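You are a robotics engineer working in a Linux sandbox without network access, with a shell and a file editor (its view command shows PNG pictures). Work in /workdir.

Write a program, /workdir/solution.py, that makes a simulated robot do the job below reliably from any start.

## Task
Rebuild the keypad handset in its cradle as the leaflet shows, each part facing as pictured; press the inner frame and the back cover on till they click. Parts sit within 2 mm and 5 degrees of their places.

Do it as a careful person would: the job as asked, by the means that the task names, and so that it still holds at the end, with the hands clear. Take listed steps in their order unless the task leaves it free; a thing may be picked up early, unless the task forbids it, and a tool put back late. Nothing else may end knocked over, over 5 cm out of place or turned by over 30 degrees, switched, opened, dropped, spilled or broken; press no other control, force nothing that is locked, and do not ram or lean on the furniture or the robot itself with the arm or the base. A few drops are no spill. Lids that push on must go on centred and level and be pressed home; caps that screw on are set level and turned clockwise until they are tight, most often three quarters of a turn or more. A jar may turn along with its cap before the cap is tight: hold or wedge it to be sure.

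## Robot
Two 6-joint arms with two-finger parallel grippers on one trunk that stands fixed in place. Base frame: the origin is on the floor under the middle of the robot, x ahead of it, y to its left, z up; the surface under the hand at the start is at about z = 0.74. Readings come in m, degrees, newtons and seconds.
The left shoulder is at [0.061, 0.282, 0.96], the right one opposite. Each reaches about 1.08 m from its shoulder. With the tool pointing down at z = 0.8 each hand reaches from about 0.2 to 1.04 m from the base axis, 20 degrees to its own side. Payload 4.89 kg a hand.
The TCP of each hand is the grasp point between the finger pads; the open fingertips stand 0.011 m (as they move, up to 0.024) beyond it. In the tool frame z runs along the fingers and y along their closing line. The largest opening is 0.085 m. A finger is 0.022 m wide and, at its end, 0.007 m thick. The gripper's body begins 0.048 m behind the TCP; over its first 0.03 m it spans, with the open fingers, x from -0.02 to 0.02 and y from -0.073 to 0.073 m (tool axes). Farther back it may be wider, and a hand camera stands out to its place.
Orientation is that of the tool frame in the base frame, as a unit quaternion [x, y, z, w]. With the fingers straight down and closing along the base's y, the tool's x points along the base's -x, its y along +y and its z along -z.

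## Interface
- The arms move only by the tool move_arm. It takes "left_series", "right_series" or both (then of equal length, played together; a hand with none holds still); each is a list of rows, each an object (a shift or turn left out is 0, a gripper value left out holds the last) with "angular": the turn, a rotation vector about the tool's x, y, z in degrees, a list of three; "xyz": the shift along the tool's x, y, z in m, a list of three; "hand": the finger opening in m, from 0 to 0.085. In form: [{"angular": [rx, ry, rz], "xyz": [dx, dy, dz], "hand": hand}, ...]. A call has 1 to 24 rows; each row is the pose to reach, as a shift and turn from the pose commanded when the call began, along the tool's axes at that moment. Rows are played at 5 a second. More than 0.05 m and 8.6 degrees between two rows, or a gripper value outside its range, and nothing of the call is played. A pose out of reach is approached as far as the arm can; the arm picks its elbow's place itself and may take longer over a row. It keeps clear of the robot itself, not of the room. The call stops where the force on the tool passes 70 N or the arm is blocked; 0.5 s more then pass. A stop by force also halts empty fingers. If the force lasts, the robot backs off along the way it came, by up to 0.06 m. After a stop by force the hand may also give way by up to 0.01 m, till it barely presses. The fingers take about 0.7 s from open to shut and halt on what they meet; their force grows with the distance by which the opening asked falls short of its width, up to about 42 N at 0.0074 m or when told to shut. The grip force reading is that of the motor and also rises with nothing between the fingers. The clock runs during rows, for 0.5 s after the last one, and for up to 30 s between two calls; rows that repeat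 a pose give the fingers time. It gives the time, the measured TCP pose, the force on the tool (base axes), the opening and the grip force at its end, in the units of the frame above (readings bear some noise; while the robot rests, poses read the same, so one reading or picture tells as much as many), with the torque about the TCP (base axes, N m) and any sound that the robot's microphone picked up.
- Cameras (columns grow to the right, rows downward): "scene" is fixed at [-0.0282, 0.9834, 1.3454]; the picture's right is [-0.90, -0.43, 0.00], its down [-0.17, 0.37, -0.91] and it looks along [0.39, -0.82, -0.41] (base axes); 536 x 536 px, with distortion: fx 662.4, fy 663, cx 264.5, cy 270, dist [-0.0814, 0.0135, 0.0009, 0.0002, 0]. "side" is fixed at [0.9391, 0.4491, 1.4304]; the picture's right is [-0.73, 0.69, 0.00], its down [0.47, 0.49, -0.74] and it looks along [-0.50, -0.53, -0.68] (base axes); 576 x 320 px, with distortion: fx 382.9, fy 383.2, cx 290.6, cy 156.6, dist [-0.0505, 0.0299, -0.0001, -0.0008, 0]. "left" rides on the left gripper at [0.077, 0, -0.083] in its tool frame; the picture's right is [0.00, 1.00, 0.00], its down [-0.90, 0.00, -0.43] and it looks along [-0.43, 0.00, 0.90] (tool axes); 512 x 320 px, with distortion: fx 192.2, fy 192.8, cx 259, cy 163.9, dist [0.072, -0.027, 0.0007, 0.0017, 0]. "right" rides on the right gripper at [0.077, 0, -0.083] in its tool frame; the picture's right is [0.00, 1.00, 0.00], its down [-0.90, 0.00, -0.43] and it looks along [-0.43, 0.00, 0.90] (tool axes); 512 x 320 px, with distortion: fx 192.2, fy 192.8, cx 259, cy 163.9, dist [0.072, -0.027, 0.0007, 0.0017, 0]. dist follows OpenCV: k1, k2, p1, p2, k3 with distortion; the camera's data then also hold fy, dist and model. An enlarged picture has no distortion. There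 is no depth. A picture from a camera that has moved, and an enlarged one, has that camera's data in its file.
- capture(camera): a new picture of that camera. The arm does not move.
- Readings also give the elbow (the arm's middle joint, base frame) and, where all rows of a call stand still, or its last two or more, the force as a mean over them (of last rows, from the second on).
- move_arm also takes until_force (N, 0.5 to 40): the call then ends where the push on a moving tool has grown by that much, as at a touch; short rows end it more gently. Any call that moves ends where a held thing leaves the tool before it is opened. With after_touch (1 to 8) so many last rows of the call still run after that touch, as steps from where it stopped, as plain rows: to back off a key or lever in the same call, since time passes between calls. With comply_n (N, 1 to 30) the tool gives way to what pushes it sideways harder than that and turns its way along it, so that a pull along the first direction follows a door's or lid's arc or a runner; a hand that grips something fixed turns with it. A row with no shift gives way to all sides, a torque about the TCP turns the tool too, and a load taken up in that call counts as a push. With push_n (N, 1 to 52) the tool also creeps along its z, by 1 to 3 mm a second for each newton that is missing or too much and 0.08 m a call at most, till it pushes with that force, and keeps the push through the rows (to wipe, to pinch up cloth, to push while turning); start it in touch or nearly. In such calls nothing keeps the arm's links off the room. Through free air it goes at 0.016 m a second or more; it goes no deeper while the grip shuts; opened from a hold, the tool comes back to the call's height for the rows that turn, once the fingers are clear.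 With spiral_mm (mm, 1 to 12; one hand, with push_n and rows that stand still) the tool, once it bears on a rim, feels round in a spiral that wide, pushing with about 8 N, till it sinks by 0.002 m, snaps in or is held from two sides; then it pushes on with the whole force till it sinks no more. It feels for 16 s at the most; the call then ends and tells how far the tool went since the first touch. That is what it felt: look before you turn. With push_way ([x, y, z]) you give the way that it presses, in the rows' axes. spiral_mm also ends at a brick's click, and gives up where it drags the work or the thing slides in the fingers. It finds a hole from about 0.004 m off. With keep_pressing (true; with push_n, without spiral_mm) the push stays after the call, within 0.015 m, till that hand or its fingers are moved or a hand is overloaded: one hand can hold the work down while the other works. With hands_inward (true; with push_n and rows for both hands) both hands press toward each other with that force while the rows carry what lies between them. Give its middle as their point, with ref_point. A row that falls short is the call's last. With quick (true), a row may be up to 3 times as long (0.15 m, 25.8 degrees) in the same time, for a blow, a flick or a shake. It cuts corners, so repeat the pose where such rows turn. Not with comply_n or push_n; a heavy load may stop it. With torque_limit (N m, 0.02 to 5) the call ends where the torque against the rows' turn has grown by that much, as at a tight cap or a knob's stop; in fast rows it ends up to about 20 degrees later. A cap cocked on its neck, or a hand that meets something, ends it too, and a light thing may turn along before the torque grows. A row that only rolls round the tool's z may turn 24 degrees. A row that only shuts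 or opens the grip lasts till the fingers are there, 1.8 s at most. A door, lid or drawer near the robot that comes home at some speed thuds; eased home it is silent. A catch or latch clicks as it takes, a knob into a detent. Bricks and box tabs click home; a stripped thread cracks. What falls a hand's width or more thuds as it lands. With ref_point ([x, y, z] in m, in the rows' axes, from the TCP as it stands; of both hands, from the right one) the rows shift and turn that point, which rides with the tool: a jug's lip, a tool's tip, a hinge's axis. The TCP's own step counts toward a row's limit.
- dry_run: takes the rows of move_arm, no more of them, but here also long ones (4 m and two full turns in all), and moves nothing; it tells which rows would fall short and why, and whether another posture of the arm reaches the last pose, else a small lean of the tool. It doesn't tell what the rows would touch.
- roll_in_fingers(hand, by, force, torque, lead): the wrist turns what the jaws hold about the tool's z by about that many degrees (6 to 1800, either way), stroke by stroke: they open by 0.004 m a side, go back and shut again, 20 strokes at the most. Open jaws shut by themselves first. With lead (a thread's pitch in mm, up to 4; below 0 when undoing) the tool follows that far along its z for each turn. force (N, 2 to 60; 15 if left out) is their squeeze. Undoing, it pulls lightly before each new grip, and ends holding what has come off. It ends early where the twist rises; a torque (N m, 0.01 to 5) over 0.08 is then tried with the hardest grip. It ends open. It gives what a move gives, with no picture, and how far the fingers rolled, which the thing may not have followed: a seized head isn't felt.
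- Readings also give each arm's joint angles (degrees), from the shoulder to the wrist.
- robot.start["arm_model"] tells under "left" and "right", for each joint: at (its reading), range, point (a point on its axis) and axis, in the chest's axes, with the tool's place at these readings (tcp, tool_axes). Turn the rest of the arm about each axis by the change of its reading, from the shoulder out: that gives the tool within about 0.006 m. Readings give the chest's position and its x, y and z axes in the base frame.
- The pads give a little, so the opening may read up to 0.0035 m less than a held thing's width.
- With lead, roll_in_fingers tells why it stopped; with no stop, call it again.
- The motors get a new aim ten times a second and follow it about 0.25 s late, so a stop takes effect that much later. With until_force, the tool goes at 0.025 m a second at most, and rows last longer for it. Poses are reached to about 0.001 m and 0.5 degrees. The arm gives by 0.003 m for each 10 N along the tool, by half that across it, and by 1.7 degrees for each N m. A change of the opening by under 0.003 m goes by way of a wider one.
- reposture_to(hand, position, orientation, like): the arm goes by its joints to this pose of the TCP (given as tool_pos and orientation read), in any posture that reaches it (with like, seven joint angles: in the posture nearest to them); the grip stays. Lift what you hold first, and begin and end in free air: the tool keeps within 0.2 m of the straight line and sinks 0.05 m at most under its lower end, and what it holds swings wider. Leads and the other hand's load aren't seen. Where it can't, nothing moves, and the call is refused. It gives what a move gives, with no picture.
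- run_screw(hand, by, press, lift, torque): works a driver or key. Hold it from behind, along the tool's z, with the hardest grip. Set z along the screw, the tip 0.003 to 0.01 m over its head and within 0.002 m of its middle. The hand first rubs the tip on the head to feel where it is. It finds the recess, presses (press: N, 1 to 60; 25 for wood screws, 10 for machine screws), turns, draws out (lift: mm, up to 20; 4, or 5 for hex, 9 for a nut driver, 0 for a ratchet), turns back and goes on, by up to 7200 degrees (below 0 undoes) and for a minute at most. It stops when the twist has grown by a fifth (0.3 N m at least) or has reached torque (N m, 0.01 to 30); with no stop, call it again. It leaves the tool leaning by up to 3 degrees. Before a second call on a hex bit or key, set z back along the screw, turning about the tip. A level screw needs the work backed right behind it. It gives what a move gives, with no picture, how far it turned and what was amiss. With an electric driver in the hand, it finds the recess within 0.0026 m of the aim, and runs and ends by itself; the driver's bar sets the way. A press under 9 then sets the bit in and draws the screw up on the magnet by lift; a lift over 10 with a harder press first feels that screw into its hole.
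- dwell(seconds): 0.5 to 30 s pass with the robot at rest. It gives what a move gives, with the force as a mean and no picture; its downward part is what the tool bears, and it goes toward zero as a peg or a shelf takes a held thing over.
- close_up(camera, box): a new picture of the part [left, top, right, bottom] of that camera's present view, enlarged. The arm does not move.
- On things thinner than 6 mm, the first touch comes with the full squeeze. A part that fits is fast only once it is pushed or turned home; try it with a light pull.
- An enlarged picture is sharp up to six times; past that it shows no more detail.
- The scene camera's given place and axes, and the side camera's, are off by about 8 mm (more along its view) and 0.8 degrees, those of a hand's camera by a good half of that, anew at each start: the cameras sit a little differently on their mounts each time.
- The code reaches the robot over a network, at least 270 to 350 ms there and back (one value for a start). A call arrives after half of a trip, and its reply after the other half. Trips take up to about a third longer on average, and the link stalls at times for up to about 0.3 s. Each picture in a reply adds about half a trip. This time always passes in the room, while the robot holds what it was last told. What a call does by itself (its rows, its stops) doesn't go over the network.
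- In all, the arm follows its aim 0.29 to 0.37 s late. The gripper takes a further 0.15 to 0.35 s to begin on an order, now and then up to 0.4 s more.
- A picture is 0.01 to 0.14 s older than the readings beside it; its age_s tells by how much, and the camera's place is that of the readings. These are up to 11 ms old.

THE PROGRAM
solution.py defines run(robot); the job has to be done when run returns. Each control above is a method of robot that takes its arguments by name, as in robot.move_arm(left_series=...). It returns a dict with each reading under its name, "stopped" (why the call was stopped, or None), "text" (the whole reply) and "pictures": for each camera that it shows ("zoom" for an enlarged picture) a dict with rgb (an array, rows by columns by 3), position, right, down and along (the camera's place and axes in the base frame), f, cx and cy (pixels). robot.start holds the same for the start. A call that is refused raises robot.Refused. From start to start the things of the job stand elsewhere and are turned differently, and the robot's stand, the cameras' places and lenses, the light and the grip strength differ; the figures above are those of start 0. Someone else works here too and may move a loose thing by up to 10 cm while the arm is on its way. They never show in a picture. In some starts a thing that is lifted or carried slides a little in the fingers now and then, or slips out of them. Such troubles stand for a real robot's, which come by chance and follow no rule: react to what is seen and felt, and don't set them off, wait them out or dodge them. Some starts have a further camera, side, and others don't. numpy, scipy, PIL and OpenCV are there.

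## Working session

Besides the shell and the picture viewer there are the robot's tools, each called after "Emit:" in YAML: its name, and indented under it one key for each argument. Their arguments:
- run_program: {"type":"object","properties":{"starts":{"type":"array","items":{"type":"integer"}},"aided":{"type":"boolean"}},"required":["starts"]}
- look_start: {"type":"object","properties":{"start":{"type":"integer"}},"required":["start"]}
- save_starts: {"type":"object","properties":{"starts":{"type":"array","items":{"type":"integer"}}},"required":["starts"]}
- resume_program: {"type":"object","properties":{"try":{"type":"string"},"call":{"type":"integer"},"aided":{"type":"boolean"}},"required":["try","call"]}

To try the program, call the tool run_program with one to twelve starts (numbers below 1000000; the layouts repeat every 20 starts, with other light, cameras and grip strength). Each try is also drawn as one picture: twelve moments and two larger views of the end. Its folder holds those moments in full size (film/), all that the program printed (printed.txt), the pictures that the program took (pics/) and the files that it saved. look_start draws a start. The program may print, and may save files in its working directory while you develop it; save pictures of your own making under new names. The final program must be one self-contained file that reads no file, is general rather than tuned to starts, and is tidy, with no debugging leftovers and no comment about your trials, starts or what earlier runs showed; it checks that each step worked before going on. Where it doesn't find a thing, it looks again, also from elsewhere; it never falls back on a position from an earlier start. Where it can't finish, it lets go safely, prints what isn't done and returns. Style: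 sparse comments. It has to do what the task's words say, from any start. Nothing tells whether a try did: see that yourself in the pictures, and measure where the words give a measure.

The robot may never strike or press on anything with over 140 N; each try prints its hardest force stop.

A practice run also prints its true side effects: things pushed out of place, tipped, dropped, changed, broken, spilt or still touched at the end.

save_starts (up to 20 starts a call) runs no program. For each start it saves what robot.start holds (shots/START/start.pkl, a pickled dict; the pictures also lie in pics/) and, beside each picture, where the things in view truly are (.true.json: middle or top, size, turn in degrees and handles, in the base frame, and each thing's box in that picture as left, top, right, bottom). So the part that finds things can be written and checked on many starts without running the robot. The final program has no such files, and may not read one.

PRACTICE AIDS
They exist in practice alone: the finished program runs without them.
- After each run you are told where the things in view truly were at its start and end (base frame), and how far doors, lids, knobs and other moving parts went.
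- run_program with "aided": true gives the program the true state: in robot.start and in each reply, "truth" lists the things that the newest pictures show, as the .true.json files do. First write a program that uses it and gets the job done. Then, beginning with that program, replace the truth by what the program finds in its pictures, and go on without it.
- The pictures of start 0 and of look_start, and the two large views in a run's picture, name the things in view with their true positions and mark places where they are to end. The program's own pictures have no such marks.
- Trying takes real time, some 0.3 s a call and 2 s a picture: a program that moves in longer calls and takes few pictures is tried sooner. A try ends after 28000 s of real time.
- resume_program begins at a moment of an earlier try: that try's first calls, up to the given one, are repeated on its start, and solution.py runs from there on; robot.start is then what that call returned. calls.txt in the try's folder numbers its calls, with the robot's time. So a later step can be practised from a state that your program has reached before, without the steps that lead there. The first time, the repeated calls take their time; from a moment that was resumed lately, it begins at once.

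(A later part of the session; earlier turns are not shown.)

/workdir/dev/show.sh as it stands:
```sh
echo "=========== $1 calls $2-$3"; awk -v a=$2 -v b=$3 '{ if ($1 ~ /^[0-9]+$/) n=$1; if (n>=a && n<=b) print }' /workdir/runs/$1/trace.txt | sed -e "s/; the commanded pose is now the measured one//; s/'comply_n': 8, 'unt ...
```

Emit:
run_program:
  starts: [22,28,30,31,32,33,34,35,36,37,38,39]
  aided: true

```text
start 22: the program ran to its end; ended at 563 s after 324 calls; force stops 0; side effects: none; picture: runs/029_start22/film.png
truly, at the start (base frame, m): white keypad middle [0.363, 0.045, 0.756], turned -90.0 degrees; silver display middle [0.463, 0.045, 0.756], turned -90.0 degrees; small black earpiece middle [0.488, 0.115, 0.756], turned -90.0 degrees; green main board middle [0.413, 0.195, 0.756], turned -90.0 degrees; square phone camera middle [0.413, 0.115, 0.758], turned -90.0 degrees; round vibration motor middle [0.338, 0.115, 0.757], turned -90.0 degrees; gold loudspeaker middle [0.493, -0.22, 0.757], turned -90.0 degrees; orange sim card middle [0.428, -0.22, 0.755], turned -90.0 degrees; yellow battery middle [0.343, -0.22, 0.758], turned -90.0 degrees; grey inner frame middle [0.413, -0.145, 0.759], turned -90.0 degrees; blue back cover middle [0.345, -0.334, 0.755], turned -4.0 degrees; keypad phone leaflet middle [0.717, -0.092, 0.873], turned -89.0 degrees; blue front shell middle [0.413, -0.05, 0.767], turned -90.0 degrees; aluminium cradle middle [0.413, -0.05, 0.757], turned -90.0 degrees; green work board middle [0.413, -0.05, 0.747], turned -90.0 degrees
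truly, at the end (base frame, m): white keypad middle [0.363, 0.045, 0.756], turned -90.0 degrees; silver display middle [0.463, 0.045, 0.756], turned -90.0 degrees; small black earpiece middle [0.488, 0.115, 0.756], turned -90.0 degrees; green main board middle [0.414, -0.05, 0.768], turned -90.0 degrees; square phone camera middle [0.413, 0.115, 0.758], turned -90.0 degrees; round vibration motor middle [0.338, 0.115, 0.757], turned -90.0 degrees; gold loudspeaker middle [0.493, -0.22, 0.757], turned -90.0 degrees; orange sim card middle [0.409, -0.05, 0.77], turned -90.0 degrees; yellow battery middle [0.343, -0.22, 0.758], turned -90.0 degrees; grey inner frame middle [0.414, -0.05, 0.772], turned -90.0 degrees; blue back cover middle [0.414, -0.05, 0.771], turned -90.0 degrees

start 28: the program ran to its end; ended at 555 s after 316 calls; force stops 0; side effects: none; picture: runs/029_start28/film.png
truly, at the start (base frame, m): white keypad middle [0.463, 0.145, 0.756], turned -90.0 degrees; silver display middle [0.563, 0.145, 0.756], turned -90.0 degrees; small black earpiece middle [0.588, 0.215, 0.756], turned -90.0 degrees; green main board middle [0.513, 0.295, 0.756], turned -90.0 degrees; square phone camera middle [0.513, 0.215, 0.758], turned -90.0 degrees; round vibration motor middle [0.438, 0.215, 0.757], turned -90.0 degrees; gold loudspeaker middle [0.593, -0.12, 0.757], turned -90.0 degrees; orange sim card middle [0.528, -0.12, 0.755], turned -90.0 degrees; yellow battery middle [0.443, -0.12, 0.758], turned -90.0 degrees; grey inner frame middle [0.513, -0.045, 0.759], turned -90.0 degrees; blue back cover middle [0.471, -0.262, 0.755], turned 38.0 degrees; blue front shell middle [0.513, 0.05, 0.767], turned -90.0 degrees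; aluminium cradle middle [0.513, 0.05, 0.757], turned -90.0 degrees; green work board middle [0.513, 0.05, 0.747], turned -90.0 degrees; keypad phone leaflet middle [0.784, 0.011, 0.873], turned -90.0 degrees
truly, at the end (base frame, m): white keypad middle [0.463, 0.145, 0.756], turned -90.0 degrees; silver display middle [0.563, 0.145, 0.756], turned -90.0 degrees; small black earpiece middle [0.588, 0.215, 0.756], turned -90.0 degrees; green main board middle [0.513, 0.05, 0.768], turned -90.0 degrees; square phone camera middle [0.513, 0.215, 0.758], turned -90.0 degrees; round vibration motor middle [0.438, 0.215, 0.757], turned -90.0 degrees; gold loudspeaker middle [0.593, -0.12, 0.757], turned -90.0 degrees; orange sim card middle [0.509, 0.05, 0.77], turned -90.0 degrees; yellow battery middle [0.443, -0.12, 0.758], turned -90.0 degrees; grey inner frame middle [0.513, 0.05, 0.772], turned -90.0 degrees; blue back cover middle [0.513, 0.05, 0.771], turned -90.0 degrees

start 30: the program ran to its end; ended at 545 s after 305 calls; force stops 0; side effects: none; picture: runs/029_start30/film.png
truly, at the start (base frame, m): white keypad middle [0.463, 0.145, 0.756], turned -90.0 degrees; silver display middle [0.563, 0.145, 0.756], turned -90.0 degrees; small black earpiece middle [0.588, 0.215, 0.756], turned -90.0 degrees; green main board middle [0.513, 0.295, 0.756], turned -90.0 degrees; square phone camera middle [0.513, 0.215, 0.758], turned -90.0 degrees; round vibration motor middle [0.438, 0.215, 0.757], turned -90.0 degrees; gold loudspeaker middle [0.593, -0.12, 0.757], turned -90.0 degrees; orange sim card middle [0.528, -0.12, 0.755], turned -90.0 degrees; yellow battery middle [0.443, -0.12, 0.758], turned -90.0 degrees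; grey inner frame middle [0.513, -0.045, 0.759], turned -90.0 degrees; blue back cover middle [0.631, -0.201, 0.755], turned -1.0 degrees; keypad phone leaflet middle [0.811, 0.006, 0.873], turned -93.0 degrees; blue front shell middle [0.513, 0.05, 0.767], turned -90.0 degrees; aluminium cradle middle [0.513, 0.05, 0.757], turned -90.0 degrees; green work board middle [0.513, 0.05, 0.747], turned -90.0 degrees
truly, at the end (base frame, m): white keypad middle [0.463, 0.145, 0.756], turned -90.0 degrees; silver display middle [0.563, 0.145, 0.756], turned -90.0 degrees; small black earpiece middle [0.588, 0.215, 0.756], turned -90.0 degrees; green main board middle [0.514, 0.049, 0.768], turned -89.0 degrees; square phone camera middle [0.513, 0.215, 0.758], turned -90.0 degrees; round vibration motor middle [0.438, 0.215, 0.757], turned -90.0 degrees; gold loudspeaker middle [0.593, -0.12, 0.757], turned -90.0 degrees; yellow battery middle [0.443, -0.12, 0.758], turned -90.0 degrees; grey inner frame middle [0.514, 0.049, 0.772], turned -90.0 degrees; blue back cover middle [0.514, 0.049, 0.771], turned -90.0 degrees

start 31: the program ran to its end; ended at 648 s after 374 calls; force stops 0; side effects: none; picture: runs/029_start31/film.png
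truly, at the start (base frame, m): white keypad middle [0.363, 0.095, 0.756], turned -90.0 degrees; silver display middle [0.463, 0.095, 0.756], turned -90.0 degrees; small black earpiece middle [0.488, 0.165, 0.756], turned -90.0 degrees; green main board middle [0.413, 0.245, 0.756], turned -90.0 degrees; square phone camera middle [0.413, 0.165, 0.758], turned -90.0 degrees; round vibration motor middle [0.338, 0.165, 0.757], turned -90.0 degrees; gold loudspeaker middle [0.493, -0.17, 0.757], turned -90.0 degrees; orange sim card middle [0.428, -0.17, 0.755], turned -90.0 degrees; yellow battery middle [0.343, -0.17, 0.758], turned -90.0 degrees; grey inner frame middle [0.413, -0.095, 0.759], turned -90.0 degrees; blue back cover middle [0.507, -0.272, 0.755], turned 146.0 degrees; keypad phone leaflet middle [0.703, 0.046, 0.873], turned -93.0 degrees; blue front shell middle [0.413, 0.0, 0.767], turned -90.0 degrees; aluminium cradle middle [0.413, 0.0, 0.757], turned -90.0 degrees; green work board middle [0.413, 0.0, 0.747], turned -90.0 degrees
truly, at the end (base frame, m): white keypad middle [0.363, 0.095, 0.756], turned -90.0 degrees; silver display middle [0.463, 0.095, 0.756], turned -90.0 degrees; small black earpiece middle [0.488, 0.165, 0.756], turned -90.0 degrees; green main board middle [0.413, 0.001, 0.768], turned -90.0 degrees; square phone camera middle [0.413, 0.165, 0.758], turned -90.0 degrees; round vibration motor middle [0.338, 0.165, 0.757], turned -90.0 degrees; gold loudspeaker middle [0.493, -0.17, 0.757], turned -90.0 degrees; orange sim card middle [0.409, 0.0, 0.77], turned -90.0 degrees; yellow battery middle [0.343, -0.17, 0.758], turned -90.0 degrees; grey inner frame middle [0.413, 0.0, 0.772], turned -90.0 degrees; blue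 back cover middle [0.413, 0.0, 0.771], turned -90.0 degrees; keypad phone leaflet middle [0.703, 0.046, 0.873], turned -93.0 degrees

start 32: the program ran to its end; ended at 601 s after 233 calls; force stops 0; side effects: none; picture: runs/029_start32/film.png
truly, at the start (base frame, m): white keypad middle [0.363, 0.145, 0.756], turned -90.0 degrees; silver display middle [0.463, 0.145, 0.756], turned -90.0 degrees; small black earpiece middle [0.488, 0.215, 0.756], turned -90.0 degrees; green main board middle [0.413, 0.295, 0.756], turned -90.0 degrees; square phone camera middle [0.413, 0.215, 0.758], turned -90.0 degrees; round vibration motor middle [0.338, 0.215, 0.757], turned -90.0 degrees; gold loudspeaker middle [0.493, -0.12, 0.757], turned -90.0 degrees; orange sim card middle [0.428, -0.12, 0.755], turned -90.0 degrees; yellow battery middle [0.343, -0.12, 0.758], turned -90.0 degrees; grey inner frame middle [0.413, -0.045, 0.759], turned -90.0 degrees; blue back cover middle [0.401, -0.283, 0.753], turned 53.0 degrees; keypad phone leaflet middle [0.7, 0.051, 0.873], turned -87.0 degrees; blue front shell middle [0.413, 0.05, 0.767], turned -90.0 degrees; aluminium cradle middle [0.413, 0.05, 0.757], turned -90.0 degrees; green work board middle [0.413, 0.05, 0.747], turned -90.0 degrees
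truly, at the end (base frame, m): white keypad middle [0.363, 0.145, 0.756], turned -90.0 degrees; silver display middle [0.463, 0.145, 0.756], turned -90.0 degrees; small black earpiece middle [0.488, 0.215, 0.756], turned -90.0 degrees; green main board middle [0.413, 0.05, 0.768], turned -90.0 degrees; square phone camera middle [0.413, 0.215, 0.758], turned -90.0 degrees; round vibration motor middle [0.338, 0.215, 0.757], turned -90.0 degrees; gold loudspeaker middle [0.493, -0.12, 0.757], turned -90.0 degrees; orange sim card middle [0.428, -0.12, 0.755], turned -90.0 degrees; yellow battery middle [0.343, -0.12, 0.758], turned -90.0 degrees; grey inner frame middle [0.448, -0.013, 0.756], turned -89.0 degrees; blue back cover middle [0.401, -0.283, 0.753], turned 53.0 degrees
Stopped: it could not be brought into its place. Not fitted: inner frame, SIM card, back cover.

start 33: the program ran to its end; ended at 481 s after 286 calls; force stops 0; side effects: none; picture: runs/029_start33/film.png
truly, at the start (base frame, m): white keypad middle [0.363, 0.145, 0.756], turned -90.0 degrees; silver display middle [0.463, 0.145, 0.756], turned -90.0 degrees; small black earpiece middle [0.488, 0.215, 0.756], turned -90.0 degrees; green main board middle [0.413, 0.295, 0.756], turned -90.0 degrees; square phone camera middle [0.413, 0.215, 0.758], turned -90.0 degrees; round vibration motor middle [0.338, 0.215, 0.757], turned -90.0 degrees; gold loudspeaker middle [0.493, -0.12, 0.757], turned -90.0 degrees; orange sim card middle [0.428, -0.12, 0.755], turned -90.0 degrees; yellow battery middle [0.343, -0.12, 0.758], turned -90.0 degrees; grey inner frame middle [0.413, -0.045, 0.759], turned -90.0 degrees; blue back cover middle [0.393, -0.265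, 0.755], turned -161.0 degrees; keypad phone leaflet middle [0.707, 0.07, 0.873], turned -82.0 degrees; blue front shell middle [0.413, 0.05, 0.767], turned -90.0 degrees; aluminium cradle middle [0.413, 0.05, 0.757], turned -90.0 degrees; green work board middle [0.413, 0.05, 0.747], turned -90.0 degrees; yellow spares carton middle [0.917, -0.422, 0.815], turned -86.0 degrees
truly, at the end (base frame, m): white keypad middle [0.363, 0.145, 0.756], turned -90.0 degrees; silver display middle [0.463, 0.145, 0.756], turned -90.0 degrees; small black earpiece middle [0.488, 0.215, 0.756], turned -90.0 degrees; green main board middle [0.412, 0.051, 0.768], turned -90.0 degrees; square phone camera middle [0.413, 0.215, 0.758], turned -90.0 degrees; round vibration motor middle [0.338, 0.215, 0.757], turned -90.0 degrees; gold loudspeaker middle [0.493, -0.12, 0.757], turned -90.0 degrees; orange sim card middle [0.408, 0.051, 0.77], turned -91.0 degrees; yellow battery middle [0.343, -0.12, 0.758], turned -90.0 degrees; grey inner frame middle [0.413, 0.051, 0.772], turned -90.0 degrees; blue back cover middle [0.413, 0.051, 0.771], turned -90.0 degrees

start 34: the program ran to its end; ended at 807 s after 448 calls; force stops 0; side effects: none; picture: runs/029_start34/film.png
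truly, at the start (base frame, m): white keypad middle [0.363, 0.145, 0.756], turned -90.0 degrees; silver display middle [0.463, 0.145, 0.756], turned -90.0 degrees; small black earpiece middle [0.488, 0.215, 0.756], turned -90.0 degrees; green main board middle [0.413, 0.295, 0.756], turned -90.0 degrees; square phone camera middle [0.413, 0.215, 0.758], turned -90.0 degrees; round vibration motor middle [0.338, 0.215, 0.757], turned -90.0 degrees; gold loudspeaker middle [0.493, -0.12, 0.757], turned -90.0 degrees; orange sim card middle [0.428, -0.12, 0.755], turned -90.0 degrees; yellow battery middle [0.343, -0.12, 0.758], turned -90.0 degrees; grey inner frame middle [0.413, -0.045, 0.759], turned -90.0 degrees; blue back cover middle [0.433, -0.228, 0.755], turned 87.0 degrees; keypad phone leaflet middle [0.697, 0.037, 0.873], turned -83.0 degrees; blue front shell middle [0.413, 0.05, 0.767], turned -90.0 degrees; aluminium cradle middle [0.413, 0.05, 0.757], turned -90.0 degrees; green work board middle [0.413, 0.05, 0.747], turned -90.0 degrees
truly, at the end (base frame, m): white keypad middle [0.363, 0.145, 0.756], turned -90.0 degrees; silver display middle [0.463, 0.145, 0.756], turned -90.0 degrees; small black earpiece middle [0.488, 0.215, 0.756], turned -90.0 degrees; green main board middle [0.413, 0.051, 0.768], turned -90.0 degrees; square phone camera middle [0.413, 0.215, 0.758], turned -90.0 degrees; round vibration motor middle [0.338, 0.215, 0.757], turned -90.0 degrees; gold loudspeaker middle [0.493, -0.12, 0.757], turned -90.0 degrees; orange sim card middle [0.409, 0.05, 0.77], turned -90.0 degrees; yellow battery middle [0.343, -0.12, 0.758], turned -90.0 degrees; grey inner frame middle [0.414, 0.051, 0.772], turned -90.0 degrees;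 blue back cover middle [0.414, 0.051, 0.771], turned -90.0 degrees

start 35: the program ran to its end; ended at 496 s after 285 calls; force stops 0; side effects: none; picture: runs/029_start35/film.png
truly, at the start (base frame, m): white keypad middle [0.363, 0.145, 0.756], turned -90.0 degrees; silver display middle [0.463, 0.145, 0.756], turned -90.0 degrees; small black earpiece middle [0.488, 0.215, 0.756], turned -90.0 degrees; green main board middle [0.413, 0.295, 0.756], turned -90.0 degrees; square phone camera middle [0.413, 0.215, 0.758], turned -90.0 degrees; round vibration motor middle [0.338, 0.215, 0.757], turned -90.0 degrees; gold loudspeaker middle [0.493, -0.12, 0.757], turned -90.0 degrees; orange sim card middle [0.428, -0.12, 0.755], turned -90.0 degrees; yellow battery middle [0.343, -0.12, 0.758], turned -90.0 degrees; grey inner frame middle [0.413, -0.045, 0.759], turned -90.0 degrees; blue back cover middle [0.375, -0.228, 0.755], turned 91.0 degrees; keypad phone leaflet middle [0.711, 0.059, 0.873], turned -86.0 degrees; blue front shell middle [0.413, 0.05, 0.767], turned -90.0 degrees; aluminium cradle middle [0.413, 0.05, 0.757], turned -90.0 degrees; green work board middle [0.413, 0.05, 0.747], turned -90.0 degrees
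truly, at the end (base frame, m): white keypad middle [0.363, 0.145, 0.756], turned -90.0 degrees; silver display middle [0.463, 0.145, 0.756], turned -90.0 degrees; small black earpiece middle [0.488, 0.215, 0.756], turned -90.0 degrees; green main board middle [0.412, 0.05, 0.768], turned -90.0 degrees; square phone camera middle [0.413, 0.215, 0.758], turned -90.0 degrees; round vibration motor middle [0.338, 0.215, 0.757], turned -90.0 degrees; gold loudspeaker middle [0.493, -0.12, 0.757], turned -90.0 degrees; orange sim card middle [0.408, 0.05, 0.77], turned -90.0 degrees; yellow battery middle [0.343, -0.12, 0.758], turned -90.0 degrees; grey inner frame middle [0.413, 0.05, 0.772], turned -90.0 degrees; blue back cover middle [0.413, 0.05, 0.771], turned -90.0 degrees

start 36: the program ran to its end; ended at 544 s after 289 calls; force stops 0; side effects: none; picture: runs/029_start36/film.png
truly, at the start (base frame, m): white keypad middle [0.363, 0.145, 0.756], turned -90.0 degrees; silver display middle [0.463, 0.145, 0.756], turned -90.0 degrees; small black earpiece middle [0.488, 0.215, 0.756], turned -90.0 degrees; green main board middle [0.413, 0.295, 0.756], turned -90.0 degrees; square phone camera middle [0.413, 0.215, 0.758], turned -90.0 degrees; round vibration motor middle [0.338, 0.215, 0.757], turned -90.0 degrees; gold loudspeaker middle [0.493, -0.12, 0.757], turned -90.0 degrees; orange sim card middle [0.428, -0.12, 0.755], turned -90.0 degrees; yellow battery middle [0.343, -0.12, 0.758], turned -90.0 degrees; grey inner frame middle [0.413, -0.045, 0.759], turned -90.0 degrees; blue back cover middle [0.453, -0.221, 0.755], turned -83.0 degrees; keypad phone leaflet middle [0.677, 0.012, 0.873], turned -92.0 degrees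; yellow spares carton middle [0.917, -0.422, 0.815], turned -86.0 degrees; blue front shell middle [0.413, 0.05, 0.767], turned -90.0 degrees; aluminium cradle middle [0.413, 0.05, 0.757], turned -90.0 degrees; white spares carton middle [0.92, -0.415, 0.785], turned -93.0 degrees
truly, at the end (base frame, m): white keypad middle [0.363, 0.145, 0.756], turned -90.0 degrees; silver display middle [0.463, 0.145, 0.756], turned -90.0 degrees; small black earpiece middle [0.488, 0.215, 0.756], turned -90.0 degrees; green main board middle [0.413, 0.049, 0.768], turned -90.0 degrees; square phone camera middle [0.413, 0.215, 0.758], turned -90.0 degrees; round vibration motor middle [0.338, 0.215, 0.757], turned -90.0 degrees; gold loudspeaker middle [0.493, -0.12, 0.757], turned -90.0 degrees; yellow battery middle [0.343, -0.12, 0.758], turned -90.0 degrees; grey inner frame middle [0.413, 0.05, 0.772], turned -91.0 degrees; blue back cover middle [0.413, 0.05, 0.771], turned -91.0 degrees; keypad phone leaflet middle [0.677, 0.012, 0.873], turned -92.0 degrees

start 37: the program ran to its end; ended at 503 s after 283 calls; force stops 0; side effects: none; picture: runs/029_start37/film.png
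truly, at the start (base frame, m): white keypad middle [0.413, 0.145, 0.756], turned -90.0 degrees; silver display middle [0.513, 0.145, 0.756], turned -90.0 degrees; small black earpiece middle [0.538, 0.215, 0.756], turned -90.0 degrees; green main board middle [0.463, 0.295, 0.756], turned -90.0 degrees; square phone camera middle [0.463, 0.215, 0.758], turned -90.0 degrees; round vibration motor middle [0.388, 0.215, 0.757], turned -90.0 degrees; gold loudspeaker middle [0.543, -0.12, 0.757], turned -90.0 degrees; orange sim card middle [0.478, -0.12, 0.755], turned -90.0 degrees; yellow battery middle [0.393, -0.12, 0.758], turned -90.0 degrees; grey inner frame middle [0.463, -0.045, 0.759], turned -90.0 degrees; blue back cover middle [0.42, -0.242, 0.755], turned -53.0 degrees; keypad phone leaflet middle [0.739, -0.026, 0.873], turned -94.0 degrees; blue front shell middle [0.463, 0.05, 0.767], turned -90.0 degrees; aluminium cradle middle [0.463, 0.05, 0.757], turned -90.0 degrees; green work board middle [0.463, 0.05, 0.747], turned -90.0 degrees
truly, at the end (base frame, m): white keypad middle [0.413, 0.145, 0.756], turned -90.0 degrees; silver display middle [0.513, 0.145, 0.756], turned -90.0 degrees; small black earpiece middle [0.538, 0.215, 0.756], turned -90.0 degrees; green main board middle [0.462, 0.049, 0.768], turned -90.0 degrees; square phone camera middle [0.463, 0.215, 0.758], turned -90.0 degrees; round vibration motor middle [0.388, 0.215, 0.757], turned -90.0 degrees; gold loudspeaker middle [0.543, -0.12, 0.757], turned -90.0 degrees; orange sim card middle [0.459, 0.05, 0.77], turned -89.0 degrees; yellow battery middle [0.393, -0.12, 0.758], turned -90.0 degrees; grey inner frame middle [0.463, 0.05, 0.772], turned -90.0 degrees;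 blue back cover middle [0.463, 0.05, 0.771], turned -90.0 degrees

start 38: the program ran to its end; ended at 507 s after 289 calls; force stops 0; side effects: none; picture: runs/029_start38/film.png
truly, at the start (base frame, m): white keypad middle [0.413, 0.145, 0.756], turned -90.0 degrees; silver display middle [0.513, 0.145, 0.756], turned -90.0 degrees; small black earpiece middle [0.538, 0.215, 0.756], turned -90.0 degrees; green main board middle [0.463, 0.295, 0.756], turned -90.0 degrees; square phone camera middle [0.463, 0.215, 0.758], turned -90.0 degrees; round vibration motor middle [0.388, 0.215, 0.757], turned -90.0 degrees; gold loudspeaker middle [0.543, -0.12, 0.757], turned -90.0 degrees; orange sim card middle [0.478, -0.12, 0.755], turned -90.0 degrees; yellow battery middle [0.393, -0.12, 0.758], turned -90.0 degrees; grey inner frame middle [0.463, -0.045, 0.759], turned -90.0 degrees; blue back cover middle [0.394, -0.23, 0.755], turned -5.0 degrees; keypad phone leaflet middle [0.769, 0.013, 0.873], turned -80.0 degrees
truly, at the end (base frame, m): white keypad middle [0.413, 0.145, 0.756], turned -90.0 degrees; silver display middle [0.513, 0.145, 0.756], turned -90.0 degrees; small black earpiece middle [0.538, 0.215, 0.756], turned -90.0 degrees; green main board middle [0.463, 0.051, 0.768], turned -90.0 degrees; square phone camera middle [0.463, 0.215, 0.758], turned -90.0 degrees; round vibration motor middle [0.388, 0.215, 0.757], turned -90.0 degrees; gold loudspeaker middle [0.543, -0.12, 0.757], turned -90.0 degrees; orange sim card middle [0.459, 0.05, 0.77], turned -91.0 degrees; yellow battery middle [0.393, -0.12, 0.758], turned -90.0 degrees; grey inner frame middle [0.463, 0.051, 0.772], turned -90.0 degrees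; blue back cover middle [0.463, 0.051, 0.771], turned -90.0 degrees

start 39: the program ran to its end; ended at 591 s after 334 calls; force stops 0; side effects: none; picture: runs/029_start39/film.png
truly, at the start (base frame, m): white keypad middle [0.363, 0.145, 0.756], turned -90.0 degrees; silver display middle [0.463, 0.145, 0.756], turned -90.0 degrees; small black earpiece middle [0.488, 0.215, 0.756], turned -90.0 degrees; green main board middle [0.413, 0.295, 0.756], turned -90.0 degrees; square phone camera middle [0.413, 0.215, 0.758], turned -90.0 degrees; round vibration motor middle [0.338, 0.215, 0.757], turned -90.0 degrees; gold loudspeaker middle [0.493, -0.12, 0.757], turned -90.0 degrees; orange sim card middle [0.428, -0.12, 0.755], turned -90.0 degrees; yellow battery middle [0.343, -0.12, 0.758], turned -90.0 degrees; grey inner frame middle [0.413, -0.045, 0.759], turned -90.0 degrees; blue back cover middle [0.446, -0.206, 0.755], turned 37.0 degrees; keypad phone leaflet middle [0.713, 0.036, 0.873], turned -95.0 degrees; blue front shell middle [0.413, 0.05, 0.767], turned -90.0 degrees; aluminium cradle middle [0.413, 0.05, 0.757], turned -90.0 degrees; green work board middle [0.413, 0.05, 0.747], turned -90.0 degrees
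truly, at the end (base frame, m): white keypad middle [0.363, 0.145, 0.756], turned -90.0 degrees; silver display middle [0.463, 0.145, 0.756], turned -90.0 degrees; small black earpiece middle [0.488, 0.215, 0.756], turned -90.0 degrees; green main board middle [0.412, 0.049, 0.768], turned -90.0 degrees; square phone camera middle [0.413, 0.215, 0.758], turned -90.0 degrees; round vibration motor middle [0.338, 0.215, 0.757], turned -90.0 degrees; gold loudspeaker middle [0.493, -0.12, 0.757], turned -90.0 degrees; yellow battery middle [0.343, -0.12, 0.758], turned -90.0 degrees; grey inner frame middle [0.412, 0.05, 0.772], turned -90.0 degrees; blue back cover middle [0.412, 0.05, 0.771], turned -90.0 degrees
```

```bash
cd /workdir; python3 dev/digest.py 029 | cut -c1-520
```

```text
== 029_start22
   main bo@45: SHELL SAB(1.6,2.9,t0,y-1) wig aside(-1.1,-3.4 s0.65) RES(0.1,-0.1,t0,y0) FEEL-0.20
   inner f@97: SAB(2.5,-1.6,t0,y1) wig aside(0.9,-0.6 s0.80) wig aside(-0.4,0.6 s0.79) RES(2.4,-1.6,t0,y1) HIGH2.85 SHIFT RES(-0.2,-0.3,t0,y-0) FEEL0.55
   SIM car@187: SAB(2.1,-0.3,t0,y3) RES(2.2,0.8,t4,y5) NUDGE(1,-0) RES(-0.4,1.0,t4,y5) NUDGE(0,1) RES(-0.2,-0.1,t1,y-0) FEEL0.55
   back co@253: SAB(2.0,-1.9,t0,y2) wig aside(0.1,1.3 s0.40) wig SLID(0.1,0.1,1.5) aside(0.7,-0.7 s0.41) SLID(0.2,0.2,1.7) SLID(0.1,0.2,1.7) RES(-0.2,0.1,t1,y0) FEEL0.10 RES(0.1,-0.1,t1,y0)
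== 029_start28
   main bo@46: SAB(1.0,-1.9,t0,y-1) wig aside(0.3,-0.1 s0.65) wig SLID(-0.0,0.3,-2.5) RES(0.8,-1.6,t0,y-0) FEEL0.15
   inner f@101: SAB(-1.8,0.8,t0,y-1) RES(-1.4,1.0,t0,y-1) FEEL0.60
   SIM car@140: SAB(-0.9,-2.8,t0,y4) RES(-1.2,-3.1,t1,y5) NUDGE(-0,-1) RES(-1.4,-2.2,t1,y5) NUDGE(-0,-1) RES(-1.1,-0.4,t2,y2) HIGH1.10 NUDGE(-1,0) RES(-0.4,-0.3,t0,y-0) FEEL0.10
   back co@229: SAB(1.1,2.9,t0,y1) wig aside(-0.8,0.1 s0.54) wig aside(0.2,-0.0 s0.52) RES(0.2,3.5,t8,y2) SHIFT RES(-0.3,0.1,t0,y0) FEEL0.35 RES(0.4,-0.4,t0,y0)
== 029_start30
   main bo@45: SAB(1.9,0.7,t0,y-1) wig aside(0.7,0.2 s0.63) wig aside(0.3,-0.3 s0.66) SLID(-0.0,0.2,-1.1) RES(2.3,0.6,t1,y-1) HIGH4.10 SHIFT RES(0.1,-0.1,t0,y-0) FEEL-0.30
   inner f@133: SAB(-0.5,-2.3,t0,y1) wig RES(-0.5,-1.3,t0,y0) FEEL-0.15
   SIM car@175: SAB(-2.1,1.2,t0,y-3) RES(-2.7,0.5,t2,y-4) NUDGE(-1,0) RES(-0.3,0.2,t1,y0) FEEL-0.15
   back co@223: SAB(0.3,-3.3,t0,y1) wig aside(-0.3,0.5 s0.58) wig aside(0.1,-0.3 s0.50) RES(-0.1,-1.6,t0,y-1) FEEL0.90 RES(0.5,-1.5,t0,y-0) SHIFT RES(0.5,-0.7,t0,y-0)
== 029_start31
   main bo@45: SAB(1.0,-1.5,t0,y-0) MISS@57[it slipped out of the finger] RES(-0.5,0.5,t0,y-0) FEEL-0.25
   inner f@74: SHELL SAB(1.6,3.1,t0,y-2) wig aside(-1.1,-2.9 s0.87) RES(-0.1,-0.2,t0,y-0) FEEL-0.00
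   SIM car@128: SAB(2.7,-1.7,t0,y1) RES(2.4,-1.8,t1,y-1) NUDGE(1,-0) RES(0.3,-2.1,t5,y1) NUDGE(-0,-1) RES(0.1,-0.1,t5,y-0) NUDGE(-0,-1) RES(-0.0,0.1,t5,y-0) NUDGE(-0,-1) RES(-0.1,-0.2,t5,y-0) NUDGE(-0,-1) RES(-0.1,0.2,t5,y-0) met MISS@230[the fingers met something] RES(-0.1,0.1,t6,y-0) NUDGE(-0,-1) RES(0.2,-0.1,t4,y-0) NUDGE(-0,-1) RES(-0.0,-0.1,t5,y-0) NUDGE(-0,-1) RES(-0.0,0.1,t5,y-0) NUDGE(-0,-1) RES(0.5,-1.0,t5,y1) FEEL-0.00
   back co@304: SAB(-1.4,-2.6,t0,y-0) wig aside(-1.0,0.6 s0.58) wig aside(0.1,-0.7 s0.59) RES(-0.1,-0.3,t1,y0) FEEL0.15 RES(0.1,0.3,t0,y-0)
== 029_start32
   main bo@45: SAB(-1.5,1.3,t0,y-1) wig RES(-0.9,0.8,t1,y-1) FEEL-0.05
   inner f@87: SAB(-2.9,-0.9,t0,y-0) wig aside(0.8,-0.4 s0.87) wig MISS@129[it slipped out of the finger] None None look met MISS@147[the fingers met something] None None look met MISS@165[the fingers met something] None None look met MISS@188[the fingers met something] None None look met MISS@207[the fingers met something] None None look met MISS@226[the fingers met something] None STOPPED@231[it could not be brought into]
== 029_start33
   main bo@45: SAB(0.8,3.1,t0,y-1) wig SLID(0.0,0.1,1.1) aside(-0.4,0.3 s0.65) SLID(0.0,0.1,1.1) SLID(0.0,0.2,1.2) wig SLID(0.0,0.2,1.5) aside(0.1,0.4 s0.63) SLID(0.0,0.2,1.5) SLID(0.0,0.2,1.5) RES(1.3,3.4,t0,y-2) HIGH4.20 SHIFT RES(-0.6,-0.5,t0,y-0) FEEL-0.20
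   inner f@132: SAB(1.2,0.9,t0,y1) RES(0.4,0.4,t0,y-0) FEEL0.05
   SIM car@170: SAB(-1.7,1.5,t0,y-4) RES(-0.8,-0.9,t5,y-6) NUDGE(-0,-1) RES(-0.2,0.0,t0,y-1) FEEL-0.05
   back co@220: SAB(-0.9,2.0,t0,y-1) wig aside(0.1,0.3 s0.69) wig aside(-0.1,-0.1 s0.69) RES(-0.2,-0.2,t0,y-0) FEEL-0.00 RES(-0.7,0.4,t1,y-0)
== 029_start34
   main bo@45: SAB(-1.1,3.2,t0,y1) wig aside(0.3,0.2 s1.00) wig aside(0.1,0.1 s1.00) RES(-1.1,2.9,t0,y1) HIGH4.15 SHIFT RES(-0.0,0.0,t0,y0) FEEL-0.35
   inner f@131: SAB(-3.1,1.3,t0,y0) wig aside(-0.6,0.2 s0.77) wig aside(0.6,0.4 s0.77) RES(-3.1,1.1,t0,y0) HIGH2.50 SHIFT RES(-0.5,-0.3,t0,y0) FEEL-0.10
   SIM car@221: SAB(1.2,-2.1,t0,y-0) RES(0.4,-2.4,t4,y1) NUDGE(-0,-1) RES(-0.3,-1.4,t4,y0) NUDGE(-0,-1) RES(-0.2,-1.7,t4,y-0) NUDGE(-0,-1) RES(-0.1,-1.6,t4,y0) HIGH1.10 NUDGE(-0,-1) RES(-0.3,-1.6,t4,y0) NUDGE(-0,-1) RES(-0.2,-0.0,t4,y-1) met MISS@327[the fingers met something] RES(0.4,-0.2,t4,y-1) NUDGE(-0,-1) RES(0.0,-0.0,t4,y-1) NUDGE(-0,-1) RES(0.0,-0.1,t4,y-1) NUDGE(-0,-1) RES(-0.1,-0.1,t1,y0) FEEL-0.10
   back co@389: SHELL SAB(-2.4,2.0,t0,y-2) wig aside(2.7,-1.2 s0.39) RES(-0.2,-0.3,t1,y-0) FEEL0.75 RES(0.2,0.7,t1,y-0)
== 029_start35
   main bo@45: SAB(-2.7,-1.4,t0,y1) wig aside(-0.0,-0.6 s0.57) wig aside(0.3,-0.0 s0.58) RES(-3.0,-1.2,t0,y1) HIGH4.40 SHIFT RES(0.2,0.1,t1,y0) FEEL-0.20
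   inner f@132: SHELL SAB(-1.4,0.9,t0,y-1) wig RES(0.5,-0.6,t1,y0) FEEL0.05
   SIM car@174: SAB(-1.6,0.8,t0,y-0) RES(-1.6,0.7,t3,y-1) NUDGE(-1,0) RES(-0.5,0.2,t1,y-0) FEEL0.05
   back co@220: SHELL SAB(-2.5,-1.4,t0,y-1) wig aside(1.7,0.8 s0.42) RES(0.2,-0.4,t0,y0) FEEL-0.00 RES(-0.4,-0.5,t0,y0)
== 029_start36
   main bo@44: SAB(0.3,3.0,t0,y-1) wig aside(0.1,-0.3 s0.96) wig aside(0.1,0.6 s0.95) RES(0.9,2.7,t0,y-1) HIGH4.30 SHIFT RES(-0.4,-0.4,t0,y-0) FEEL-0.00
   inner f@128: SHELL SAB(-2.0,-2.1,t0,y2) wig aside(1.8,1.8 s0.83) RES(0.3,0.1,t0,y0) FEEL-0.05
   SIM car@183: SAB(-0.4,-1.7,t0,y-6) RES(-0.4,-1.1,t5,y-2) NUDGE(-0,-1) RES(0.1,-1.2,t4,y-2) NUDGE(-0,-1) RES(0.2,0.1,t1,y-2) FEEL0.25
   back co@243: SHELL SAB(0.2,-1.7,t0,y-1) wig RES(-0.1,0.4,t0,y0) FEEL0.10 RES(0.1,-0.2,t0,y-1)
== 029_start37
   main bo@44: SAB(1.6,1.3,t0,y-0) wig RES(1.3,1.0,t0,y-0) FEEL0.00
   inner f@85: SHELL SAB(2.9,0.2,t0,y1) wig aside(-3.2,-0.6 s0.87) RES(0.1,0.2,t0,y0) FEEL0.15
   SIM car@139: SAB(2.1,-1.1,t0,y5) RES(0.3,-0.9,t4,y6) NUDGE(-0,-1) RES(0.8,1.0,t4,y5) NUDGE(0,1) RES(0.2,0.2,t1,y0) FEEL0.35
   back co@213: SAB(-1.8,-1.3,t0,y1) wig aside(-0.5,0.2 s0.57) wig SLID(0.1,0.2,-1.1) aside(0.1,0.2 s0.58) SLID(0.1,0.2,-1.1) SLID(0.1,0.2,-1.5) RES(0.4,-0.4,t0,y-0) FEEL0.10 RES(-0.2,0.2,t1,y0)
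== 029_start38
   main bo@44: SAB(-2.1,-0.6,t0,y2) MISS@59[the fingers do not hold it] RES(-2.2,-0.7,t0,y2) HIGH4.35 SHIFT RES(-0.4,0.1,t0,y0) FEEL0.05
   inner f@100: SAB(-0.6,1.6,t0,y-1) wig RES(0.2,1.2,t0,y-1) FEEL-0.00
   SIM car@147: SAB(1.2,1.5,t0,y-1) RES(1.6,1.3,t6,y-3) NUDGE(1,-0) RES(0.5,1.4,t6,y-4) NUDGE(0,1) RES(0.1,0.4,t5,y-4) NUDGE(0,1) RES(0.0,0.0,t1,y-1) FEEL0.20
   back co@225: SHELL SAB(-2.4,-0.4,t0,y-0) SLID(-0.0,-0.1,-2.9) wig SLID(-0.1,-0.1,-5.3) aside(1.9,1.0 s0.56) SLID(-0.1,-0.1,-5.3) SLID(-0.1,-0.1,-5.4) RES(-0.3,0.0,t1,y-0) FEEL0.25 RES(0.0,0.5,t0,y-0)
== 029_start39
   main bo@44: SAB(2.4,-2.2,t0,y-1) wig aside(0.2,-0.6 s0.66) wig aside(0.1,0.3 s0.66) RES(2.0,-2.8,t0,y-1) HIGH4.25 SHIFT RES(0.1,0.1,t0,y0) FEEL-0.05
   inner f@132: SAB(-1.4,1.1,t0,y-1) RES(-0.7,0.7,t0,y-0) FEEL-0.00
   SIM car@173: SAB(-2.7,-1.7,t0,y6) RES(-3.0,-2.0,t3,y8) NUDGE(-1,0) RES(0.3,-1.8,t2,y7) NUDGE(-0,-1) RES(0.0,0.3,t1,y0) FEEL0.10
   back co@234: SAB(1.1,2.4,t0,y0) wig SLID(0.2,0.6,3.2) aside(-0.4,-0.6 s0.59) SLID(0.2,0.8,3.5) SLID(0.2,0.7,3.0) wig SLID(0.2,0.9,4.2) aside(0.2,-0.2 s0.54) SLID(0.2,1.1,4.7) SLID(0.3,1.0,4.0) RES(-0.1,-0.1,t15,y1) SHIFT RES(0.1,-0.1,t1,y-0) FEEL0.05 RES(2.6,0.5,t0,y-0) SHIFT RES(1.2,-0.3,t1,y0)
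```

```bash
cd /workdir; awk '/---- SIM card/{f=1} /---- back/{f=0} f' runs/029_start31/log.txt | grep -v "find\|>>" | cut -c1-170 | sed -n 7,40p; grep -n "TRUE.*\(sim\|inner\)" runs/029_start31/trace.txt | tail -12
```

```text
[146 v41 264s] DROP <[ 0.   -0.15  6.  ] [ 0.11 -0.34 -0.25]> [411.1   -1.49 776.38] [-0.3  0.1  0. ] None
[146 v41 264s] down <[ 0.   -0.15  6.  ] [ 0.11 -0.34 -0.25]> [-0.3  0.1  0. ] 1
[152 v43 272s] RESULT SIM card <[ 2.42 -1.79  1.58] [ 0.27 -1.27 -0.93]>
[157 v43 283s] NUDGE [ 1. -0.  0.] [ 0.28 -0.08 -0.05] [0.2 0.  1.7] 28.30 [-4.14  0.02  0.  ]
[158 v43 287s] nudged [-0.18  0.    0.05] [ 0.3 -0.1  0.2]
[162 v44 294s] track <[-0.15  0.17  0.  ] [-0.   -0.   -0.07]> 0.43 [412.62   0.54 761.88]
[166 v46 299s] RESULT SIM card <[ 0.28 -2.11  0.84] [-5.04 -0.9   0.93]>
[173 v46 311s] NUDGE [-0. -1.  0.] [-0.06  0.52 -0.21] [-0.1 -0.2  2. ] 17.90 [0.02 3.89 0.  ]
[174 v46 315s] nudged [ 0.32 -0.07  0.89] [ 0.2 -0.1  0.5]
[178 v47 320s] track <[ 1.01 -0.92 -0.  ] [0.   0.   1.45]> 0.52 [413.63  -0.39 761.88]
[182 v49 325s] RESULT SIM card <[ 0.07 -0.06  0.59] [-4.39 -1.04 -0.19]>
[187 v49 334s] NUDGE [-0. -1.  0.] [-0.08  0.11  0.18] [0.1 0.1 2. ] 17.00 [-0.03  1.67  0.  ]
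[188 v49 339s] nudged [ 0.05 -0.47  0.18] [-0.1  0.   1.1]
[192 v50 344s] track <[ 0.02 -0.27 -0.  ] [-0.    0.   -0.01]> 0.54 [413.66  -0.66 761.88]
[196 v52 348s] RESULT SIM card <[-0.04  0.13  0.58] [-4.83 -1.21 -0.15]>
[202 v52 359s] NUDGE [-0. -1.  0.] [-0.21  0.08  0.08] [1.  0.7 0.8] 18.40 [-0.03  1.46  0.  ]
[203 v52 364s] nudged [ 0.02 -0.48  0.18] [-0.7  0.1  0.9]
[207 v53 369s] track <[-0.12  0.36 -0.  ] [ 0.    0.   -0.01]> 0.55 [413.53  -0.3  761.88]
[211 v55 374s] RESULT SIM card <[-0.1  -0.19  1.08] [-4.89 -0.68 -0.16]>
[217 v55 384s] NUDGE [-0. -1.  0.] [-0.08 -0.26  0.08] [-0.2 -0.2  1. ] 16.90 [-0.03  1.79  0.  ]
[218 v55 389s] nudged [ 0.25 -0.45 -0.02] [-0.4 -0.7  2.1]
[222 v56 394s] track <[ 0.24 -0.23  0.  ] [ 0.   -0.    0.16]> 0.45 [413.77  -0.52 761.88]
[226 v58 399s] RESULT SIM card <[-0.09  0.22  0.73] [-5.04 -1.   -0.27]>
[229 v59 403s] before <[409.21  -0.59 770.13] [-5.03 -1.05  0.94]> <[-0.13 -0.19  0.  ] [ 0.   -0.   -0.05]> 0.98
[230 v59 405s] met something [-0.33  0.98  6.17] [ 0.  -0.7  0.8]
[230 v59 405s] MISS the fingers met something
[235 v61 411s] RESULT SIM card <[-0.08  0.1   1.19] [-5.79 -0.78 -0.41]>
[240 v61 421s] NUDGE [-0. -1.  0.] [ 0.28  0.3  -0.02] [0.  0.5 2. ] 17.20 [-0.03  1.54  0.  ]
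[241 v61 425s] nudged [ 0.31 -0.44 -0.12] [-1.1 -0.9  2.1]
[245 v62 430s] track <[-0.02  0.2  -0.  ] [-0.    0.   -0.16]> 0.54 [413.75  -0.33 761.88]
[249 v64 435s] RESULT SIM card <[ 0.24 -0.06  0.3 ] [-4.26 -1.36 -0.1 ]>
[255 v64 445s] NUDGE [-0. -1.  0.] [ 0.09 -0.25  0.08] [ 0.4 -0.2  1. ] 17.70 [-0.03  1.65  0.  ]
[256 v64 450s] nudged [ 0.03 -0.01  0.18] [-0.4 -0.7  3. ]
[260 v65 455s] track <[0.11 0.13 0.  ] [ 0.   -0.    0.04]> 0.56 [413.86  -0.2  761.88]
183:      TRUE orange sim card [411.  -1. 771.] (-91.0, 0)
196:      TRUE orange sim card [408.  -2. 771.] (-89.0, 5)
214:      TRUE orange sim card [409.  -1. 771.] (-89.0, 5)
215:      TRUE grey inner frame [413.   1. 772.] (-90.0, 0)
316:      TRUE orange sim card [409.   0. 771.] (-89.0, 5)
344:      TRUE orange sim card [409.   0. 770.] (-90.0, 0)
345:      TRUE grey inner frame [413.   0. 772.] (-90.0, 0)
370:      TRUE grey inner frame [414.   1. 772.] (-90.0, 0)
378:      TRUE grey inner frame [413.   1. 772.] (-90.0, 0)
385:      TRUE orange sim card [408.   0. 770.] (-90.0, 0)
403:      TRUE grey inner frame [413.   0. 772.] (-90.0, 0)
425:      TRUE orange sim card [409.   0. 770.] (-90.0, 0)
```

```bash
cd /workdir; sh dev/show.sh 029_start32 118 148 | grep -v "find" | cut -c1-215 | head -70; sh dev/show.sh 029_start31 54 58 | cut -c1-260; sh dev/show.sh 029_start38 55 60 | cut -c1-260
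```

```text
=========== 029_start32 calls 118-148
118 221.9 right 3 [ 0.36 -1.62 15.18] [ 0.35 -0.3   0.09] None {} -> [408.5  48.8 800.5] [1.1, -0.3, 0.4] 0.046 9.0 []
119 close_up {'right', 'box': [110, 103, 393, 280]} []
      TRUE grey inner frame [409.  49. 788.] (-91.0, 1)
120 223.9 right 2 [-0.95  0.39  6.52] [0. 0. 0.] None {C} -> [409.6  49.5 793.6] [0.1, 0.5, 0.0] 0.046 8.9 []
121 225.9 right 5 [0. 0. 0.] [0. 0. 0.] None {'push_n': 2, 'push_way': [0.0060136451949335005, 0.0019578844848153966, 0.9999800011799307]} -> [409.2  49.2 790.5] [0.2, 1.1, 0.2] 0.046 8.4 []
122 227.9 right 5 [0. 0. 0.] [0. 0. 0.] None {'push_n': 2, 'push_way': [0.0060136451949335005, 0.0019578844848153966, 0.9999800011799307]} -> [409.5  49.3 788.3] [-0.8, -0.4, 2.6] 0.046 9.1 []
123 229.9 right 5 [0. 0. 0.] [0. 0. 0.] None {'push_n': 2, 'push_way': [0.00599965202018283, -4.199756414127981e-05, 0.9999820010439395]} -> [409.5  49.3 788.3] [0.5, 0.4, 3.2] 0.046 8.5 []
124 close_up {'right', 'box': [109, 103, 394, 281]} []
      TRUE grey inner frame [410.  49. 775.] (-91.0, 0)
125 235.1 right 18 [0. 0. 0.] [0. 0. 0.] None {'push_n': 2, 'push_way': [0.006790151308496143, 4.439505401740428e-05, 0.9999769456713924]} -> [409.5  49.1 788.4] [-0.5, -1.2, 1.9] 0.046 8.5 []
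126 237.1 right 5 [0. 0. 0.] [0. 0. 0.] None {'push_n': 2, 'push_way': [0.005999562031971667, -4.799649625577334e-05, 0.999982001313904]} -> [409.4  49.1 788.6] [0.4, 0.2, 1.1] 0.046 8.8 []
127 close_up {'right', 'box': [110, 103, 393, 280]} []
      TRUE green main board [413.  50. 769.] (-90.0, 1)
      TRUE grey inner frame [410.  49. 776.] (-91.0, 0)
      TRUE blue front shell [413.  51. 767.] (-90.0, 0)
128 238.9 right 1 [ -0.2   -0.03 -25.36] [0. 0. 0.] None {} -> [409.4  49.1 813.5] [0.8, 0.7, -0.1] 0.046 8.9 []
129 240.7 right 6 [-59.67 -89.17 -27.91] [0.   0.46 0.05] None {} -> [459.1 -27.9 838.1] [-1.0, 0.1, 0.3] 0.0424 0.1 ['stopped in row 6 (right hand): the held thing left the tool']
130 242.7 right 5 [47.77 77.05  3.46] [ 0.23  0.46 -0.92] 0.07 {} -> [411.3  48.3 833.1] [1.2, 0.9, 0.4] 0.0704 0.1 []
131 close_up {'right', 'box': [132, 85, 382, 242]} []
      TRUE green main board [413.  50. 768.] (-90.0, 0)
      TRUE grey inner frame [448. -13. 756.] (-89.0, 11)
132 245.0 right 4 [-46.22   1.46  -1.43] [-0.14 -0.07  0.02] 0.07 {} -> [459.3  49.9 834. ] [0.0, 0.1, -0.4] 0.0704 0.2 []
133 close_up {'right', 'box': [96, 1, 413, 198]} []
134 262.1 right 4 [46.69  0.09 -0.47] [-0.14 -0.06  0.01] 0.07 {} -> [412.2  50.5 835.3] [0.1, 0.3, 0.1] 0.0704 0.0 []
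135 close_up {'right', 'box': [128, 83, 378, 240]} []
136 264.3 right 4 [-45.27  -0.63   0.53] [ 0.32 -0.21  0.02] 0.07 {} -> [457.1  50.3 835.9] [-0.2, -0.4, 0.0] 0.0704 0.0 []
137 close_up {'right', 'box': [99, 6, 409, 199]} []
138 282.3 right 9 [  61.62 -190.06 -123.86] [-0.11  0.07  0.  ] 0.085 {} -> [ 394.5 -139.5  959.8] [1.3, -0.6, 0.1] 0.0853 0.0 []
139 close_up {'right', 'box': [69, 0, 443, 234]} []
140 287.4 right 9 [-97.21 124.74 138.86] [ 0.07  0.16 -0.  ] 0.07 {} -> [491.2 -13.3 820.4] [-0.4, -0.2, 0.6] 0.0703 0.1 []
141 close_up {'right', 'box': [95, 5, 407, 200]} []
142 289.7 right 4 [44.26 -1.27 -0.88] [0.08 0.15 0.02] 0.07 {} -> [447.3 -16.  821.9] [-0.2, 0.5, 0.4] 0.0703 0.0 []
143 close_up {'right', 'box': [131, 83, 381, 239]} []
144 295.8 right 2 [-0.17  9.06  7.91] [10.75 -0.21 -0.59] 0.054 {} -> [447.6  -6.6 814.1] [0.2, 0.2, -0.1] 0.0543 0.1 []
145 297.4 right 3 [ 0.18  4.3  25.22] [ 0.22  0.12 -0.05] 0.054 {} -> [447.9  -5.4 790.8] [-2.8, 1.4, 4.7] 0.0549 1.3 []
146 close_up {'right', 'box': [128, 98, 373, 252]} []
      TRUE blue front shell [413.  51. 766.] (-90.0, 0)
147 299.6 right 5 [-0.02 -1.96 17.59] [0. 0. 0.] None {C} -> [447.9  -5.3 790.6] [-0.9, -1.7, 2.3] 0.0544 0.2 ["stopped in row 3 (right hand): the force on the tool changed by as much as was asked; the commanded pos
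148 301.3 right 4 [ -0.02  -3.99 -22.94] [0. 0. 0.] None {} -> [448.3  -4.6 813.4] [1.6, 0.7, 0.1] 0.0544 0.0 []
[119 v34 222s] in hand [ 0.03 -0.01 -0.03] 0.80 0.80 46.00
[124 v35 230s] in hand [ 0.02 -0.01  0.32] 0.81 0.80 46.00
[124 v35 230s] WIGGLE <[0.15 0.2  2.71] [-0.    0.06  0.06]> [0.5 0.4 3.2]
[127 v36 237s] in hand [-0.03  0.07  0.51] 0.82 0.81 46.00
[129 v36 241s]    >> (stopped in row 6 (right hand): the held thing left the tool; the commanded pose is now the measured one)
[129 v36 241s] MISS it slipped out of the fingers
[133 v38 245s] RESULT inner frame None
[137 v40 264s] RESULT inner frame None
[139 v41 282s] ---- inner frame ((0.34 [446.93 -14.66 754.98] 0) (0.30 [416.93   5.34 754.98] 180) (0.26 [468.59   8.67 754.98] 28))
[146 v44 297s] before <[448.05 -13.91 752.05] [-10.92  -0.22   0.66]> <[ 0.57  0.13 -0.56] [-0.03 -0.23  0.03]> 0.91
[147 v44 300s] met something [-0.06  5.25 16.76] [-0.9 -1.7  2.3]
[147 v44 300s] MISS the fingers met something
=========== 029_start31 calls 54-58
54 close_up {'left', 'box': [136, 118, 394, 279]} []
      TRUE green main board [413. 245. 757.] (-90.0, 0)
55 110.6 left 5 [  0.26  -0.16 -40.78] [0. 0. 0.] None {} -> [412.9 244.8 813.6] [-1.0, -0.2, -0.4] 0.0441 9.2 []
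56 113.1 left 8 [  -0.78 -246.27    1.19] [-0.35  0.23  0.25] None {} -> [413.   -1.6 813.7] [0.1, -0.7, -0.1] 0.0441 9.3 []
57 114.6 left 3 [-0.81 -0.   17.42] [ 0.46  0.11 -0.21] None {} -> [414.   -0.2 796. ] [0.0, 0.1, 0.6] 0.0413 0.1 ['stopped in row 3 (left hand): the held thing left the tool']
58 116.4 left 4 [  0.11  -0.14 -17.88] [0. 0. 0.] None {} -> [415.    0.7 814.3] [0.8, -1.0, -0.7] 0.0413 0.1 []
[54 v18 108s] load <[ 0.03 -0.01  0.08] [ 0.   -0.57  0.07]> 0.99 44.10
[54 v18 108s] SABOTAGE main board <[ 0.99 -1.47  0.  ] [ 0.   0.  -0.2]>
[57 v18 115s]    >> (stopped in row 3 (left hand): the held thing left the tool; the commanded pose is now the measured one)
[57 v18 115s] MISS it slipped out of the fingers
=========== 029_start38 calls 55-60
55 112.2 left 8 [   2.52 -245.37   -1.57] [ 0.34  0.04 -1.85] None {} -> [460.1  49.3 813.3] [-0.6, 0.4, -0.2] 0.0438 6.5 []
56 113.7 left 3 [-0.7  -0.27 17.76] [ 0.23 -0.31 -0.02] None {} -> [460.3  49.2 796.4] [-0.8, 0.0, 0.2] 0.0438 6.9 []
57 close_up {'left', 'box': [129, 112, 398, 280]} []
      TRUE green main board [461.  49. 781.] (-88.0, 1)
58 115.8 left 2 [-0.32 -0.22  6.34] [0. 0. 0.] None {C} -> [460.6  48.9 794.1] [-0.8, 0.2, 3.9] 0.0408 0.9 ["stopped in row 2 (left hand): the force on the tool changed by as much as was asked; the commanded pose now lies on the r
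59 117.7 left 5 [0. 0. 0.] [0. 0. 0.] None {'push_n': 2, 'push_way': [0.006030395914686694, -0.0019034936706835985, 0.9999800053185853]} -> [460.9  48.8 794.5] [-0.1, -0.6, 3.0] 0.0408 0.2 []
60 119.0 left 14 [ 0.33  0.01 54.5 ] [0. 0. 0.] None {'until_force': 2} -> [461.2  48.7 794.9] [0.7, -0.6, 2.1] 0.0405 0.1 ["stopped in row 2 (left hand): the force on the tool changed by as much as was asked; the commanded pose n
[57 v19 114s] in hand [-0.    0.02 -0.  ] 0.96 0.96 43.80
[59 v19 118s] MISS the fingers do not hold it
```

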